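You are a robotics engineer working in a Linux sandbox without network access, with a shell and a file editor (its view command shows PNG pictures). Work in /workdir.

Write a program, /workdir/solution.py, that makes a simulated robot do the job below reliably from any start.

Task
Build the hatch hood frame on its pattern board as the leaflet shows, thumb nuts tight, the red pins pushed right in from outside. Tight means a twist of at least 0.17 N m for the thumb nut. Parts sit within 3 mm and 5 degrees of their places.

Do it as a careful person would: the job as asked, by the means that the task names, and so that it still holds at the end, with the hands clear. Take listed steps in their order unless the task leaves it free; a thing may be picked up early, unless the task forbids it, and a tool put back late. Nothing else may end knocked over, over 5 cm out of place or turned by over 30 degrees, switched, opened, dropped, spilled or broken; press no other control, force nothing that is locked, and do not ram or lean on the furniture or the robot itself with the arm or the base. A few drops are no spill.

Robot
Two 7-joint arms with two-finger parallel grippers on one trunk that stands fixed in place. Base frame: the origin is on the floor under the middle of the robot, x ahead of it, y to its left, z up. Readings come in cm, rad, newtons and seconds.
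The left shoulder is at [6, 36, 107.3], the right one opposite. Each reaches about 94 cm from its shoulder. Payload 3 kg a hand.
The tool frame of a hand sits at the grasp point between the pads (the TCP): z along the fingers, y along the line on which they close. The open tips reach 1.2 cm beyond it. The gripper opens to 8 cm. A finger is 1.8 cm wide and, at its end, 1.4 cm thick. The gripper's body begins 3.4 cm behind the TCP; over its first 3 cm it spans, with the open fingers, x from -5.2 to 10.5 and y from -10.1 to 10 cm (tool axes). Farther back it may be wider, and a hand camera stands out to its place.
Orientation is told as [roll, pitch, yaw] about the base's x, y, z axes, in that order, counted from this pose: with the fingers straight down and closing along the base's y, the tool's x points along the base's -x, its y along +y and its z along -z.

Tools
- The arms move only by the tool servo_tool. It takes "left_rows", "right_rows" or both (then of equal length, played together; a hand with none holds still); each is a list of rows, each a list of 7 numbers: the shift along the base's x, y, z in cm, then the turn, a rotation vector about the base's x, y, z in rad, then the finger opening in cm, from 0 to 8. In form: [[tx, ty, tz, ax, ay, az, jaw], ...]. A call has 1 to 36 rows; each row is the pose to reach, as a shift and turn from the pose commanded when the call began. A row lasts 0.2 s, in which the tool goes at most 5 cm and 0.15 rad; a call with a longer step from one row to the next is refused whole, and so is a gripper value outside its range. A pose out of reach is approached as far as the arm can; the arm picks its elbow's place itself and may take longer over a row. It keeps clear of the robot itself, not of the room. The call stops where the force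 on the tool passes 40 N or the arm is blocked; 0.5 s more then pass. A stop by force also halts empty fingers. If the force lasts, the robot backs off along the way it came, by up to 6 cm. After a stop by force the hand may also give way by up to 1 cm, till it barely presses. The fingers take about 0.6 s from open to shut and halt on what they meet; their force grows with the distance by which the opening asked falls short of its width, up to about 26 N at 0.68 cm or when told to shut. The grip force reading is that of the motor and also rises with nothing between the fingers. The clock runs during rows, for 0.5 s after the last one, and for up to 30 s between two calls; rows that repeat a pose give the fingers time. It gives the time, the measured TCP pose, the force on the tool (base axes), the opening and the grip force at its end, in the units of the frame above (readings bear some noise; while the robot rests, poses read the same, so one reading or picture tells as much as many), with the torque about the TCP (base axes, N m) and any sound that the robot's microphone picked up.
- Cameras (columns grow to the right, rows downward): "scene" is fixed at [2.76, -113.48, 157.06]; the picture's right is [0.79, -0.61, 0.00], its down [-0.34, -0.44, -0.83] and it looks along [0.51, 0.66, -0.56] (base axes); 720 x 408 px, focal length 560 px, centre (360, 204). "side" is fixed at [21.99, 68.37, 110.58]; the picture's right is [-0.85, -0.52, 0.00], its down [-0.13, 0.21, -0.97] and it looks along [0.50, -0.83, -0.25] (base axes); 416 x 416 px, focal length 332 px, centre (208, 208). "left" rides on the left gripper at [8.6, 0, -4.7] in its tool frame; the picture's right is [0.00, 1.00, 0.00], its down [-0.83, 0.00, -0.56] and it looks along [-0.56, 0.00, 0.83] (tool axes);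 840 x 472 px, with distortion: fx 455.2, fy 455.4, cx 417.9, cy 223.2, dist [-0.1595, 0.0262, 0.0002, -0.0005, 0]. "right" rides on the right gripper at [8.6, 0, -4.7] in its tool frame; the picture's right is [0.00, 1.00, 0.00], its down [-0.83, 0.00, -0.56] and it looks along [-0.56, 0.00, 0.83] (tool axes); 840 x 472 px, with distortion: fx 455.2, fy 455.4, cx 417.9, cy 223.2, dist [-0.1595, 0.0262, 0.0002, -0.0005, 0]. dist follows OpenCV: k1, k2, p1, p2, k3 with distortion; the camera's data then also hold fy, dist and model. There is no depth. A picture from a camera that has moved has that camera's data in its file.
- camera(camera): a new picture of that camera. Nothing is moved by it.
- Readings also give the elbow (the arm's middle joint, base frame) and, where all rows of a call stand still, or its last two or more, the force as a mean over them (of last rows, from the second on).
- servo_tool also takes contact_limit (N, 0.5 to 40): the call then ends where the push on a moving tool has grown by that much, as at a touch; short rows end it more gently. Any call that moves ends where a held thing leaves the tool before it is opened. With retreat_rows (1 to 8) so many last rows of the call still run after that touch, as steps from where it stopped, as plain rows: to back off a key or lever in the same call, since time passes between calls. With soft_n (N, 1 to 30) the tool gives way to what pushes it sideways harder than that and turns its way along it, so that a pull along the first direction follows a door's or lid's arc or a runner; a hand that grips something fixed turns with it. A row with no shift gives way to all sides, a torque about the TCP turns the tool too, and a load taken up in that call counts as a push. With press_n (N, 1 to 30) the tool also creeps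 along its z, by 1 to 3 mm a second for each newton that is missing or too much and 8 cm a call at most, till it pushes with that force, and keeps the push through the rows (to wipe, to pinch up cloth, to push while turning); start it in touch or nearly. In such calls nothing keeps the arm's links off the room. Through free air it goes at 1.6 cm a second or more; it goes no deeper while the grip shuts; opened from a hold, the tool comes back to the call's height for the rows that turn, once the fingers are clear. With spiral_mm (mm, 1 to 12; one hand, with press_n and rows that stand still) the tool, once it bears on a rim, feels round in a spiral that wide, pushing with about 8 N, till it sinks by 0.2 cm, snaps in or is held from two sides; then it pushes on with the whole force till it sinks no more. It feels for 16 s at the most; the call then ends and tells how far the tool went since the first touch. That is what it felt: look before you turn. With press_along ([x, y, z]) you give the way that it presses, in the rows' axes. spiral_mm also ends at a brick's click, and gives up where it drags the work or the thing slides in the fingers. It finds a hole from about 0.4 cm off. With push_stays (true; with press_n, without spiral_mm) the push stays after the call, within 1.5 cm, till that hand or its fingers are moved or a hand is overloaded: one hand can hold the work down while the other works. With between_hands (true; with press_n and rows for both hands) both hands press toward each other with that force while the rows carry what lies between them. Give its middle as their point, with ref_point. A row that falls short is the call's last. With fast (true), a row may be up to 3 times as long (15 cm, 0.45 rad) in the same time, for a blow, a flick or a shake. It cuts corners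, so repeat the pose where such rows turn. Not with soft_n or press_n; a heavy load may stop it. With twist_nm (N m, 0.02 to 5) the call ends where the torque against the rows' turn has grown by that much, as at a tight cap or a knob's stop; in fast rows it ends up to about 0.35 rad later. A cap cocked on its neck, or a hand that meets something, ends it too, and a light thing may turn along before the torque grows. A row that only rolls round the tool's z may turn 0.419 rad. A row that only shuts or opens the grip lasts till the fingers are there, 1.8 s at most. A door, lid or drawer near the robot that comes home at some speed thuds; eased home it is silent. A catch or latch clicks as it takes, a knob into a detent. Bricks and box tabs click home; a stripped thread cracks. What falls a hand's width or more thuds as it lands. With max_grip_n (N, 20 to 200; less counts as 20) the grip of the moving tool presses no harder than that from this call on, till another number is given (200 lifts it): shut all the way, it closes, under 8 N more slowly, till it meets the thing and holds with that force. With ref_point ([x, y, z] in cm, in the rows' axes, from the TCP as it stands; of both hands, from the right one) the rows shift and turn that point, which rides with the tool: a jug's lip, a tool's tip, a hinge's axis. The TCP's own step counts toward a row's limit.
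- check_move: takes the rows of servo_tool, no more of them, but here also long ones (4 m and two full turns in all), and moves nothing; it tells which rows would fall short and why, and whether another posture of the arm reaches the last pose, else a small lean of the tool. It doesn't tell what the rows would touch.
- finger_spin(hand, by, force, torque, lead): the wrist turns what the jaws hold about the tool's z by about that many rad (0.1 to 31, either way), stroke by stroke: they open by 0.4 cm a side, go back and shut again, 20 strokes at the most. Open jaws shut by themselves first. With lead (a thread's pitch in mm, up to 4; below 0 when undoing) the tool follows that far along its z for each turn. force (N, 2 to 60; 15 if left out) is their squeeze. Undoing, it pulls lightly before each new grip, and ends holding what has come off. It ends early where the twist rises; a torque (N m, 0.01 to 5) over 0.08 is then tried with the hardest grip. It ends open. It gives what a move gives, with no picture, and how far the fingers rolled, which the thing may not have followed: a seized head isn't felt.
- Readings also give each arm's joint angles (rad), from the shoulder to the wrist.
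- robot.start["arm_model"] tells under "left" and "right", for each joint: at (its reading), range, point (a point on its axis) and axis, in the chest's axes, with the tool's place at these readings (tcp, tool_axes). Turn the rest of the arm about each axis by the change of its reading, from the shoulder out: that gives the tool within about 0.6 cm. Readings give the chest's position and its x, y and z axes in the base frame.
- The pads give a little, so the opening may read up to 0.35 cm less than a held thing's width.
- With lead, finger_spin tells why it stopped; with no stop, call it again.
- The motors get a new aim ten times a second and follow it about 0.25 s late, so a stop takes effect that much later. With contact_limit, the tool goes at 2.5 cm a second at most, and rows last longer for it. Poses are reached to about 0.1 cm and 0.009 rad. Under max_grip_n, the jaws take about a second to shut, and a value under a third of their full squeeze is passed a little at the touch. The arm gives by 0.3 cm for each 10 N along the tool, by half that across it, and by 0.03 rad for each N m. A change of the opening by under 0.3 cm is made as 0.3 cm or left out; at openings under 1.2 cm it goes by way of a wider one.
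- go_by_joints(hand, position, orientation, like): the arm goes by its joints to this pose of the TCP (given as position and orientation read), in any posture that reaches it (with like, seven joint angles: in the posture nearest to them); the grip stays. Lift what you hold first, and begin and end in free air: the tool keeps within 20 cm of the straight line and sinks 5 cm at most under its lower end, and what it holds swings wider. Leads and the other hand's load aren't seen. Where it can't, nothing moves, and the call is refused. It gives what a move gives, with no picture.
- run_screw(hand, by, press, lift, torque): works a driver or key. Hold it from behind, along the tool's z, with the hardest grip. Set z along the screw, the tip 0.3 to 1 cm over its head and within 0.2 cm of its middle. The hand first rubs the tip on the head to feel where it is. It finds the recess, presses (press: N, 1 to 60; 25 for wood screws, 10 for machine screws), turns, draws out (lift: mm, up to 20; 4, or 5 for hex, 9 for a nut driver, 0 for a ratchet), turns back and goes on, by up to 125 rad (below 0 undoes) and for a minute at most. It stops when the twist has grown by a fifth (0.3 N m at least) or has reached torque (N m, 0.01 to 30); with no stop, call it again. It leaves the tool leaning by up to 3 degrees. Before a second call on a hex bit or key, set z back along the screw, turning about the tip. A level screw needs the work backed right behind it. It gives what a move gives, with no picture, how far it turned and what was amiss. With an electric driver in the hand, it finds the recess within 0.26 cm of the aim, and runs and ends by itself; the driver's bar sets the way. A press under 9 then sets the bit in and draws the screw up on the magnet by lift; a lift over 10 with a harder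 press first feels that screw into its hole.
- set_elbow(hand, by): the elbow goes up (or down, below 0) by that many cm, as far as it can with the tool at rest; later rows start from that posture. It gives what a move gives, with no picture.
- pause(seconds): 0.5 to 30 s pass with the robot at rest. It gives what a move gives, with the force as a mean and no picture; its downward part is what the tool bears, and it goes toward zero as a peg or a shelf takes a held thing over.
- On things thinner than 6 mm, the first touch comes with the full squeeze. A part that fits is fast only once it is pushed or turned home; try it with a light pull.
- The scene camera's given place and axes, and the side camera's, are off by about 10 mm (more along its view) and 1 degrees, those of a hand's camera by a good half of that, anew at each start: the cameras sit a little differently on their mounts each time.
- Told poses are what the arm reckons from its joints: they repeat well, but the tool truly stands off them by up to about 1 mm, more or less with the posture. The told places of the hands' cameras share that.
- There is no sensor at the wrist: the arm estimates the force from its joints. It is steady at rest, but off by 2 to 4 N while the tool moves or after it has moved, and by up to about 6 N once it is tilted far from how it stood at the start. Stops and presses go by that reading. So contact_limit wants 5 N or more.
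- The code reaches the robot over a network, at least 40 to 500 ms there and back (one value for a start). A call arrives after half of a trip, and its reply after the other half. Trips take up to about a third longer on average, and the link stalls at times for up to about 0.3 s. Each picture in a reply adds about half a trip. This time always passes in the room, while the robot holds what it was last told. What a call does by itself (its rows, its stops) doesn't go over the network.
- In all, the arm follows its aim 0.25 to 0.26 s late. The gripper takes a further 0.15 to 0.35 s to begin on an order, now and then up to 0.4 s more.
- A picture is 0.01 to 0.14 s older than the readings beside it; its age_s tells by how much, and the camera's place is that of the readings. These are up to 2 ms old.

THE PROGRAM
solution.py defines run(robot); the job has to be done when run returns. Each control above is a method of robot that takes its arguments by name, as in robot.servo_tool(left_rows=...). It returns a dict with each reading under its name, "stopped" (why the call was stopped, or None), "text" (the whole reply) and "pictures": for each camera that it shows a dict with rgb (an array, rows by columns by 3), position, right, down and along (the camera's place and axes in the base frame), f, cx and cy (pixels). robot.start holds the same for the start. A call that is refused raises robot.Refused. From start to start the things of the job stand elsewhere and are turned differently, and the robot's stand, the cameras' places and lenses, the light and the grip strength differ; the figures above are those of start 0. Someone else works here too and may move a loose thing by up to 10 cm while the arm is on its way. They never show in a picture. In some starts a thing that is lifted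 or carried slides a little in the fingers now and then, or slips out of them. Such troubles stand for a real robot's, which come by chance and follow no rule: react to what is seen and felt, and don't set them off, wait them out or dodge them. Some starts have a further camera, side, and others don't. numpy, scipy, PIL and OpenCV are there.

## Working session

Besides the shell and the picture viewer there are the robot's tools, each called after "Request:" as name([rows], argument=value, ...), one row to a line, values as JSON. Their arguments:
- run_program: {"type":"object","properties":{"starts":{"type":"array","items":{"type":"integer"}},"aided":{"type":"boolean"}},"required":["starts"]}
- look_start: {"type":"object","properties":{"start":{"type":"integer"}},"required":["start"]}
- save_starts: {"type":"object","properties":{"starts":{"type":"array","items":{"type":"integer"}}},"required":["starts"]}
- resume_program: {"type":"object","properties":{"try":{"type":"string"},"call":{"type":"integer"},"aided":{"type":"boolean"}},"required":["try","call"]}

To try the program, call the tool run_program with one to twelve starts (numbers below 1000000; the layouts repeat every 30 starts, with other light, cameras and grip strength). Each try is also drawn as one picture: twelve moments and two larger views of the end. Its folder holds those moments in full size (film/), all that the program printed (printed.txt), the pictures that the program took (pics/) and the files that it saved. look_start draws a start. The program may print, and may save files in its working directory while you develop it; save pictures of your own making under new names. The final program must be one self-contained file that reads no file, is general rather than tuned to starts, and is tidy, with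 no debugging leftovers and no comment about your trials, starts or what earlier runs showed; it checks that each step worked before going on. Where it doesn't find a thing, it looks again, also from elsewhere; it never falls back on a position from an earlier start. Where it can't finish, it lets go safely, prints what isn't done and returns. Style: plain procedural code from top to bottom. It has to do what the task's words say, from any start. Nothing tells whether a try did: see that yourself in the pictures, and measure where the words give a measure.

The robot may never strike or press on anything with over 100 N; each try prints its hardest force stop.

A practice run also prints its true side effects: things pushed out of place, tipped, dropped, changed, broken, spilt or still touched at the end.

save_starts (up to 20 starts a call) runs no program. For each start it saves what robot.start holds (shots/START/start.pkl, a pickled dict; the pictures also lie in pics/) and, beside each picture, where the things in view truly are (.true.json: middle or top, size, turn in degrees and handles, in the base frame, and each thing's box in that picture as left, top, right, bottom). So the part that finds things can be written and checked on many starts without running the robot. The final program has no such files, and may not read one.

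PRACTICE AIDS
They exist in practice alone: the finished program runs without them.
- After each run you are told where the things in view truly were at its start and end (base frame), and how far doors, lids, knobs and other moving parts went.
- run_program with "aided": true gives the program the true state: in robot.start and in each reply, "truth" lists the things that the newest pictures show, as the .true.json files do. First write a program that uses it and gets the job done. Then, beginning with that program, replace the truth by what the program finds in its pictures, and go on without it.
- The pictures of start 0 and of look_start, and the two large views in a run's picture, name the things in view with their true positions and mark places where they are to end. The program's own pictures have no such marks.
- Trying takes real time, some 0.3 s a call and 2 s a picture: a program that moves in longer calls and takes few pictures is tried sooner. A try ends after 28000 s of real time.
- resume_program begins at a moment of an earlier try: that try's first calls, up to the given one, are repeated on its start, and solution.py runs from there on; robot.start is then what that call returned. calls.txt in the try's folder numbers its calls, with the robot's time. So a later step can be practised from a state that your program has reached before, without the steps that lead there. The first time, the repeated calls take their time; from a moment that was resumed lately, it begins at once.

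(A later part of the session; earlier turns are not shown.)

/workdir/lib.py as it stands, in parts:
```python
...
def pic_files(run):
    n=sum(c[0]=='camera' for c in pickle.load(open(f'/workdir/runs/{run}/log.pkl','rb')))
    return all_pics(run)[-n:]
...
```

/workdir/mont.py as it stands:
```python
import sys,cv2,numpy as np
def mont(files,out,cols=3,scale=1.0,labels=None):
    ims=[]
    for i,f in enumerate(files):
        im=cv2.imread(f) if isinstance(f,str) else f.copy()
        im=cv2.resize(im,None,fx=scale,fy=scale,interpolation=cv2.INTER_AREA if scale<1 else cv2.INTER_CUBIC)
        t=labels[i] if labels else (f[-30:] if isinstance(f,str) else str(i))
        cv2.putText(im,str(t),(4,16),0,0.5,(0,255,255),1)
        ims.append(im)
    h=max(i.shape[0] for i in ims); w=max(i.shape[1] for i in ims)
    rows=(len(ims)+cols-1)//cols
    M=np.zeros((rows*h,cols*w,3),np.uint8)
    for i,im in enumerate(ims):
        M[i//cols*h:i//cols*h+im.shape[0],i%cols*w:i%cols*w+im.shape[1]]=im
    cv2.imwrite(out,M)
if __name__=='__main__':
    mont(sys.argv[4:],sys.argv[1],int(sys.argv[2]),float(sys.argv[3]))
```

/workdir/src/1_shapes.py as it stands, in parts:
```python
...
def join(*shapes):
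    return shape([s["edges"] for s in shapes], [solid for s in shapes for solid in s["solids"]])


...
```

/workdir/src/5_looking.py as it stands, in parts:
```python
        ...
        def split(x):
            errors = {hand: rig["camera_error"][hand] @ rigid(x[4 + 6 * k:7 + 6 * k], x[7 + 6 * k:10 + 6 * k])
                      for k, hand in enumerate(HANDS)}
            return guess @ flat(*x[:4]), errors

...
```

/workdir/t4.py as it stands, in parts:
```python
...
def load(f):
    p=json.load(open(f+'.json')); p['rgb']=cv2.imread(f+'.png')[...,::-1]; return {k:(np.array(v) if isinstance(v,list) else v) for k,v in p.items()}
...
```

```bash
cd /workdir && cat > calls.py <<'E'
import pickle,sys,numpy as np
np.set_printoptions(suppress=True,precision=2,linewidth=200)
L=pickle.load(open(f'runs/{sys.argv[1]}/log.pkl','rb')); base=int(sys.argv[4]) if len(sys.argv)>4 else 0
for i in range(int(sys.argv[2]),int(sys.argv[3])+1):
    n,kw,r=L[i-base]
    if isinstance(r,str): print(i,n,'REFUSED',r); continue
    h='right' if 'right_rows' in kw else 'left' if 'left_rows' in kw else kw.get('hand',kw.get('camera'))
    rows=kw.get(h+'_rows'); extra=[l for l in r['text'].split('\n') if not l.startswith(('left_','right_','time_s','chest','truth'))]
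    print(i,r['time_s'],n,h,(len(rows),np.array(rows[-1])) if rows else '',{k:v for k,v in kw.items() if 'rows' not in k and k not in('camera','hand')},'pos',r.get(h+'_position'),'F',r.get(h+'_wrist_force'),'q',np.array(r.get(h+'_joint angles',[])),' '.join(extra)[:330] if n!='camera' else '')
E
python calls.py 015_start2 119 127; grep -n 'plan\|TROUBLE\|left the\|ound\|hear' runs/015_start5/notes.txt | cut -c1-200 | tail -32 | head -14;  grep -h -i 'sound\|hear' runs/015_start*/notes.txt | grep -v found | cut -c1-220 | head
```

```text
119 291.0 servo_tool right (4, array([-0.04, -0.08, -1.45,  0.  ,  0.  ,  0.  ,  0.  ])) {} pos [86.05, 2.08, 81.07] F [-3.3, -1.2, -2.0] q [ 0.44  1.34  0.    0.79 -0.9   0.39 -1.97] right joints allow a turn about the tool's z of: [4.712, -1.745]
4:  55    112 p25 =====plan pad 0 -1 right fit [ 2.161  0.     1.699  3.142 -0.6   -0.   ] from [73.961 11.232 73.912  0.002] to [ 75.897 -24.069  75.093   0.      0.      0.005] False
23:  72    172 p30 =====plan pad 0 1 left drag [-8.355 -0.169  2.712  3.142  0.3   -1.885] from [79.337 17.789 73.952 -0.011] to [70.337 12.789 73.952  0.     0.    -0.011] True
29:  84    206 p32 =====plan pad 0 1 right fit [-0.234  0.     1.656  3.142 -0.4   -0.   ] from [70.398 12.985 73.857 -0.002] to [75.768  1.931 75.093  0.     0.     0.005] False
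48: 103    239 p37 =====plan mount 1 1 right watched [ 4.77   0.     2.382  3.142 -0.8   -0.   ] from [ 55.503 -45.557  73.913  -1.876] to [81.548  1.972 76.293  0.     0.     0.005] False
68: 124    279 p43 =====plan mount 1 -1 right fit [5.023 0.    2.312 3.142 0.3   3.142] from [ 76.722 -51.622  73.834   0.136] to [ 81.695 -24.04   76.293   0.      0.      0.005] False
90: 143    312 p49 =====plan mount -1 1 right fit [5.14  0.    2.184 3.142 0.1   3.142] from [ 60.396 -55.907  73.856  -0.084] to [69.949  1.875 76.293  0.     0.    -3.137] False
112: 161    342 p55 =====plan mount -1 -1 right fit [5.14  0.    2.184 3.142 0.1   3.142] from [ 65.12  -47.835  73.882  -0.056] to [ 70.095 -24.088  76.293   0.      0.     -3.137] False
131: 178    374 p60 =====plan nut 1 1 left fit [ 0.     0.     1.9    3.142 -0.25  -0.393] from [55.995 -7.876 73.895  0.   ] to [81.568  1.96  77.593  0.     0.     0.005] False
184: 385    750 p66 =====plan nut 1 -1 right fit [ 0.     0.     1.9    3.142  0.    -0.393] from [58.966  1.756 73.939  0.   ] to [ 81.697 -24.04   77.593   0.      0.      0.005] False
188: 394    772 p67 !! servo_tool stopped in row 19 (right hand): the held thing left the tool; the commanded pose is now the measured one []
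189: 394    777 p67 TROUBLE the right hand did not get through (stopped in row 19 (right hand): the held thing left the tool; the commanded pose is now the measured one)
192: 400    789 p69 found nut 0.09 [ 76.324 -18.162  73.892   0.      0.      0.   ]
193: 400    789 p69 found nut 0.041 [ 91.08  -25.029  73.887   0.      0.      0.   ]
194: 405    802 p71 found nut 0.166 [ 76.101 -17.385  73.869   0.      0.      0.   ]Traceback (most recent call last):
  File "/workdir/calls.py", line 9, in <module>
    print(i,r['time_s'],n,h,(len(rows),np.array(rows[-1])) if rows else '',{k:v for k,v in kw.items() if 'rows' not in k and k not in('camera','hand')},'pos',r.get(h+'_position'),'F',r.get(h+'_wrist_force'),'q',np.array(r.get(h+'_joint angles',[])),' '.join(extra)[:330] if n!='camera' else '')
            ~^^^^^^^^^^
KeyError: 'time_s'
```

```bash
cd /workdir && sed -i "s/r\['time_s'\]/r.get('time_s')/" calls.py; python calls.py 015_start2 121 127;  python calls.py 015_start5 392 394; python calls.py 015_start4 762 763; export OMP_NUM_THREADS=1; python -c "
from lib import *
f=pic_files('015_start5'); mont([f[66],f[67],f[68],f[69],f[70],sorted(glob.glob('runs/015_start5/film/*'))[-1]],'tmp/m.png',2)"
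```

```text
121 293.6 servo_tool right (8, array([ 0.  ,  0.  , -2.42,  0.  ,  0.  ,  0.  ,  0.  ])) {'contact_limit': 10} pos [86.07, 2.11, 80.49] F [-2.9, -2.3, -2.1] q [ 0.44  1.37  0.01  0.76 -0.89  0.4  -1.99] right joints allow a turn about the tool's z of: [4.538, -1.745] stopped in row 5 (right hand): the force on the tool changed by as much as was asked; the commanded pose now lies on the row's line, as far along as the tool got
122 295.2 servo_tool right (6, array([ 0.11, -0.1 , -1.78,  0.  , -0.  , -0.  ,  0.  ])) {'contact_limit': 10} pos [86.08, 1.98, 80.26] F [-2.6, -1.3, -1.3] q [ 0.44  1.37  0.01  0.76 -0.89  0.4  -1.99] right joints allow a turn about the tool's z of: [4.538, -1.745] stopped in row 4 (right hand): the force on the tool changed by as much as was asked; the commanded pose now lies on the row's line, as far along as the tool got
123 297.1 servo_tool right (5, array([ 0.1 ,  0.03, -1.55, -0.  , -0.  , -0.  ,  0.  ])) {'contact_limit': 10} pos [86.16, 2.15, 79.64] F [-0.9, -1.0, 1.0] q [ 0.44  1.41  0.02  0.71 -0.88  0.41 -2.01] right joints allow a turn about the tool's z of: [4.538, -1.571] stopped in row 5 (right hand): the force on the tool changed by as much as was asked; the commanded pose now lies on the row's line, as far along as the tool got
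124 298.8 servo_tool right (4, array([ 0.02, -0.14, -0.93,  0.  , -0.  , -0.  ,  0.  ])) {'contact_limit': 10} pos [86.25, 2.07, 79.47] F [-1.3, 0.0, 9.4] q [ 0.43  1.42  0.03  0.69 -0.86  0.42 -2.03] right joints allow a turn about the tool's z of: [4.538, -1.571]
125 None camera left  {} pos None F None q [] 
126 308.6 servo_tool right (35, array([ -2.49, -55.59,  -0.71,  -0.01,  -0.  ,  -1.44,   0.  ])) {} pos [83.74, -53.58, 78.03] F [-2.0, -3.5, 0.0] q [ 0.09  1.22 -0.31  1.04 -0.67  0.88 -1.29] right joints allow a turn about the tool's z of: [3.665, -2.443]
127 309.8 set_elbow right  {'by': 30} pos [83.73, -53.57, 78.03] F [-2.0, -3.6, -0.1] q [ 0.09  1.22 -0.31  1.04 -0.67  0.88 -1.29] right hand out of reach, approached as far as the arm can: row 1
392 770.9 servo_tool right (3, array([0., 0., 0., 0., 0., 0., 0.])) {} pos [59.07, 1.71, 75.81] F [1.4, -0.9, -1.8] q [ 0.44  0.8   0.18  1.76 -0.23  0.6  -1.99] right joints allow a turn about the tool's z of: [4.712, -2.094]
393 772.5 servo_tool right (4, array([0. , 0. , 2.3, 0. , 0. , 0. , 0. ])) {} pos [59.05, 1.76, 78.08] F [1.0, -0.8, -0.9] q [ 0.43  0.75  0.2   1.78 -0.23  0.63 -1.99] right joints allow a turn about the tool's z of: [4.712, -2.094]
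394 777.3 servo_tool right (21, array([ 22.57, -25.73,   3.86,  -0.  ,  -0.  ,   0.01,   0.  ])) {} pos [80.1, -22.34, 82.0] F [1.5, -1.5, -0.1] q [ 0.07  0.97  0.17  1.23 -0.17  0.95 -2.49] right joints allow a turn about the tool's z of: [4.887, -1.396] stopped in row 19 (right hand): the held thing left the tool; the commanded pose is now the measured one
762 1755.9 servo_tool left (9, array([-0.03, -3.05,  0.  , -0.  ,  0.  ,  0.  ,  0.  ])) {'contact_limit': 10} pos [86.27, 4.98, 79.42] F [-1.4, 5.7, 0.2] q [0.33 1.24 0.06 0.98 0.74 0.4  1.16] left joints allow a turn about the tool's z of: [5.585, -1.047]
763 1757.7 servo_tool left (5, array([-0.01, -0.75,  0.  ,  0.  , -0.  ,  0.  ,  0.  ])) {'contact_limit': 30} pos [86.33, 4.96, 79.43] F [-7.2, 18.3, 0.7] q [0.34 1.25 0.05 0.97 0.73 0.4  1.18] left joints allow a turn about the tool's z of: [5.585, -0.873]
```

View /workdir/tmp/m.png

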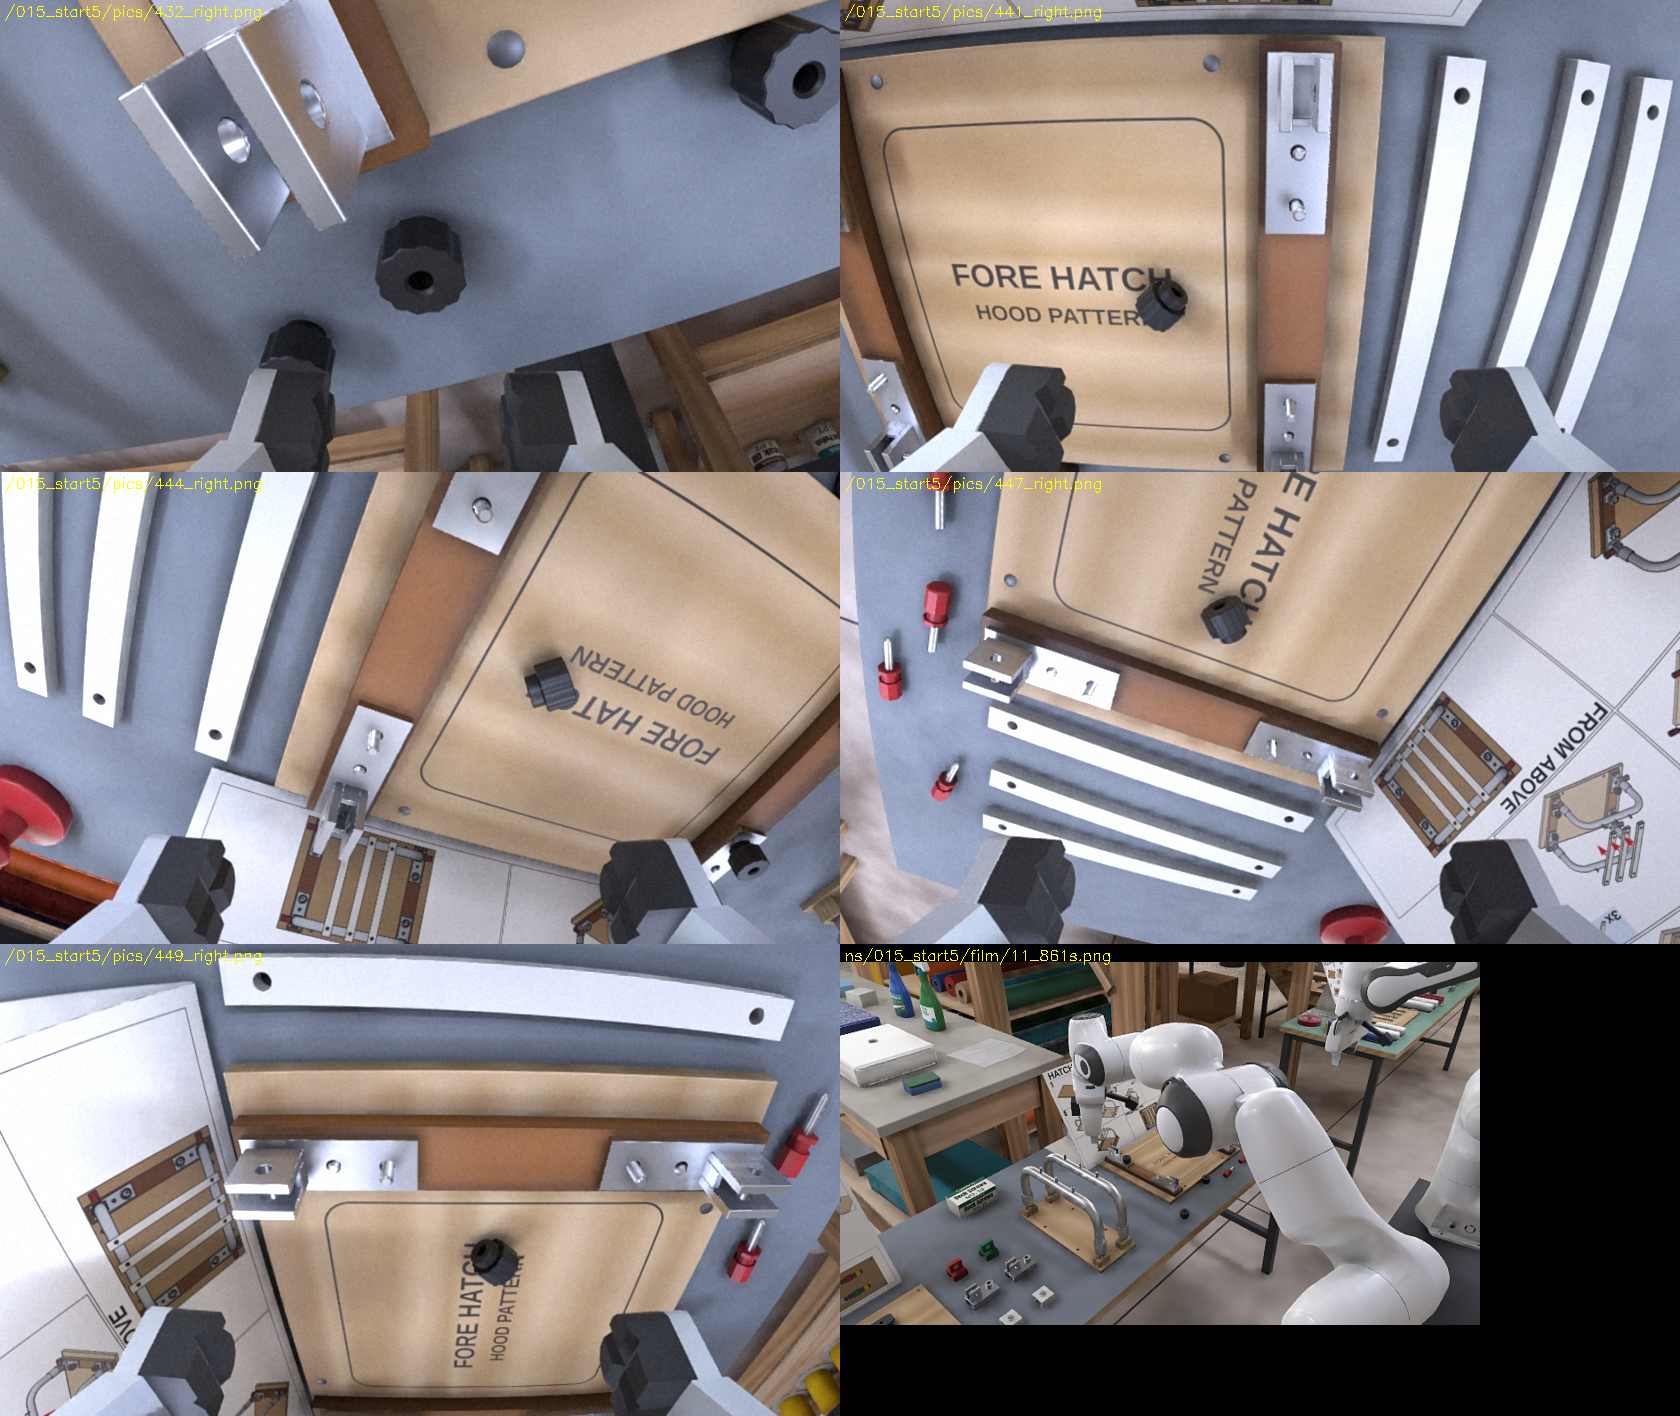

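```bash
cd /workdir && grep -n 'plan\|TROUBLE\|!! servo_tool stopped.*[^d]; the c\|passe\|found\|built' runs/015_start6/notes.txt | grep -v 'as much as' | cut -c1-210 | tail -48 | head -36; grep -h 'strokes\|stroke ' runs/015_start6/notes.txt | cut -c1-150 | awk '/strokes/{print; n=0; next}{n++; l[n]=$0; if (0) print}END{}' 
```

```text
113: 159    314 p55 =====plan mount -1 -1 right fit [ 5.434  0.     2.356  3.142 -0.4    3.142] from [ 93.434 -49.977  73.947  -3.082] to [ 70.02  -24.077  76.34    0.      0.      3.141] False
129: 174    337 p60 built mount True [-0.052  0.008 -0.077] [-0.007 -0.004  0.01 ]
132: 174    337 p60 =====plan nut 1 1 left fit [0.    0.    1.9   3.142 0.25  2.749] from [56.93  -5.238 73.909  0.   ] to [81.612  1.909 77.64   0.     0.    -0.001] False
186: 367    696 p67 built nut True [ 0.016 -0.    -0.029] [ 0.    -0.001  0.   ]
189: 367    696 p67 =====plan nut 1 -1 right fit [0.    0.    1.9   3.142 0.    0.393] from [57.599  1.854 73.874  0.   ] to [ 81.594 -24.091  77.64    0.      0.     -0.001] False
221: 449    864 p74 built nut True [ 0.013 -0.006  0.002] [-0.     0.001  0.   ]
224: 449    864 p74 =====plan nut -1 1 left fit [0.    0.    1.9   3.142 0.    2.749] from [54.171 10.374 73.937  0.   ] to [70.012  1.918 77.64   0.     0.    -0.001] False
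226: 453    878 p75 TROUBLE the nut is not where it was
229: 458    893 p77 found nut 0.575 [57.565  4.672 73.897  0.     0.     0.   ]
230: 458    893 p77 =====plan nut -1 1 left fit [ 0.     0.     1.9   -3.142  0.    -2.749] from [58.665 15.96  73.908  0.   ] to [70.012  1.918 77.64   0.     0.    -0.001] False
259: 537   1050 p83 built nut True [-0.003 -0.021  0.005] [ 0. -0.  0.]
262: 537   1050 p83 =====plan nut -1 -1 right fit [ 0.     0.     1.9   -3.142  0.    -2.749] from [57.565  4.672 73.897  0.   ] to [ 69.994 -24.082  77.64    0.      0.     -0.001] False
291: 618   1212 p89 built nut True [-0.006  0.018  0.001] [ 0.  0. -0.]
294: 618   1212 p89 =====plan bow 1 0 left watched [ 0.     0.    15.     3.142  0.     1.571] from [73.949 32.036 74.751  1.569] to [57.313  2.927 73.94   0.     0.    -0.001] True
307: 635   1260 p91 =====plan bow 1 0 right watched [ 0.    -2.75  15.    -2.742  0.    -1.571] from [57.501  2.963 74.085  0.   ] to [ 86.796 -11.111  76.84    0.      0.      0.002] False
325: 660   1308 p99 built bow True [-0.04  -0.005 -0.037] [-0.004  0.003  0.001]
328: 660   1308 p99 =====plan bow -1 0 left watched [ 0.     0.    15.     3.142  0.     1.571] from [73.939 24.836 74.751  1.569] to [ 64.865 -11.038  76.84    0.      0.      0.001] False
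349: 685   1361 p108 built bow True [ 0.048  0.009 -0.074] [ 0.003 -0.002 -0.003]
352: 685   1361 p108 =====plan pin 1 1 right shift [-1.75   0.     0.58   3.142  0.     3.142] from [ 58.132 -36.735  74.742   1.869] to [57.306 -7.073 74.68   0.     0.    -0.001] True
360: 698   1400 p110 =====plan pin 1 1 left fit [-1.927  0.     0.792  3.142 -0.3   -0.   ] from [57.248 -7.166 74.807 -0.014] to [86.761  2.877 78.54   0.5    0.    -1.562] False
392: 728   1460 p117 built pin True [0.022 0.032 0.02 ] [-0.012 -0.     0.01 ]
395: 728   1460 p117 =====plan pin 1 -1 right fit [-2.038  0.     0.865  3.142 -0.5   -0.   ] from [ 54.424 -16.965  74.647  -1.516] to [ 86.817 -25.1    78.54   -0.4     0.      1.565] False
396: 730   1466 p117 TROUBLE there is no free way for the right hand
399: 734   1480 p119 found pin 0.491 [ 54.44  -16.961  74.68    0.      0.     -1.517]
400: 734   1480 p119 =====plan pin 1 -1 right fit [-2.089  0.     0.879  3.142 -0.6   -0.   ] from [ 54.44  -16.961  74.68   -1.517] to [ 86.817 -25.1    78.54   -0.4     0.      1.565] False
401: 734   1480 p119 TROUBLE there is no free way for the right hand
404: 738   1493 p121 found pin 0.53 [ 54.438 -16.971  74.69    0.      0.     -1.524]
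405: 738   1493 p121 =====plan pin 1 -1 right fit [-2.038  0.     0.865  3.142 -0.5   -0.   ] from [ 54.438 -16.971  74.69   -1.524] to [ 86.817 -25.1    78.54   -0.4     0.      1.565] False
406: 738   1493 p121 TROUBLE there is no free way for the right hand
409: 742   1509 p123 found pin 0.479 [ 54.449 -16.968  74.702   0.      0.     -1.518]
410: 742   1509 p123 =====plan pin 1 -1 right fit [-2.089  0.     0.879  3.142 -0.6   -0.   ] from [ 54.449 -16.968  74.702  -1.518] to [ 86.817 -25.1    78.54   -0.4     0.      1.565] False
411: 742   1509 p123 TROUBLE there is no free way for the right hand
414: 746   1522 p125 found pin 0.535 [ 54.451 -16.979  74.703   0.      0.     -1.524]
415: 746   1522 p125 =====plan pin 1 -1 right fit [-2.137  0.     0.878  3.142 -0.7   -0.   ] from [ 54.451 -16.979  74.703  -1.524] to [ 86.817 -25.1    78.54   -0.5     0.      1.565] False
416: 746   1522 p125 TROUBLE there is no free way for the right hand
419: 750   1538 p127 found pin 0.493 [ 54.444 -16.953  74.702   0.      0.     -1.518]
 193    375 p65 strokes right 12 1.213 [ 0.422 -0.158  0.   ] -0.217 [-0.097 -0.439  0.   ]
 384    729 p72 strokes right 37 3.423 [-0.  0.  0.] -1.257 [-0. -0.  0.]
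 472    916 p81 strokes left 37 1.213 [ 0. -0.  0.] -3.467 [ 0.  0. -0.]
 553   1079 p87 strokes right 37 3.553 [-0.  0.  0.] -1.127 [-0. -0.  0.]
```

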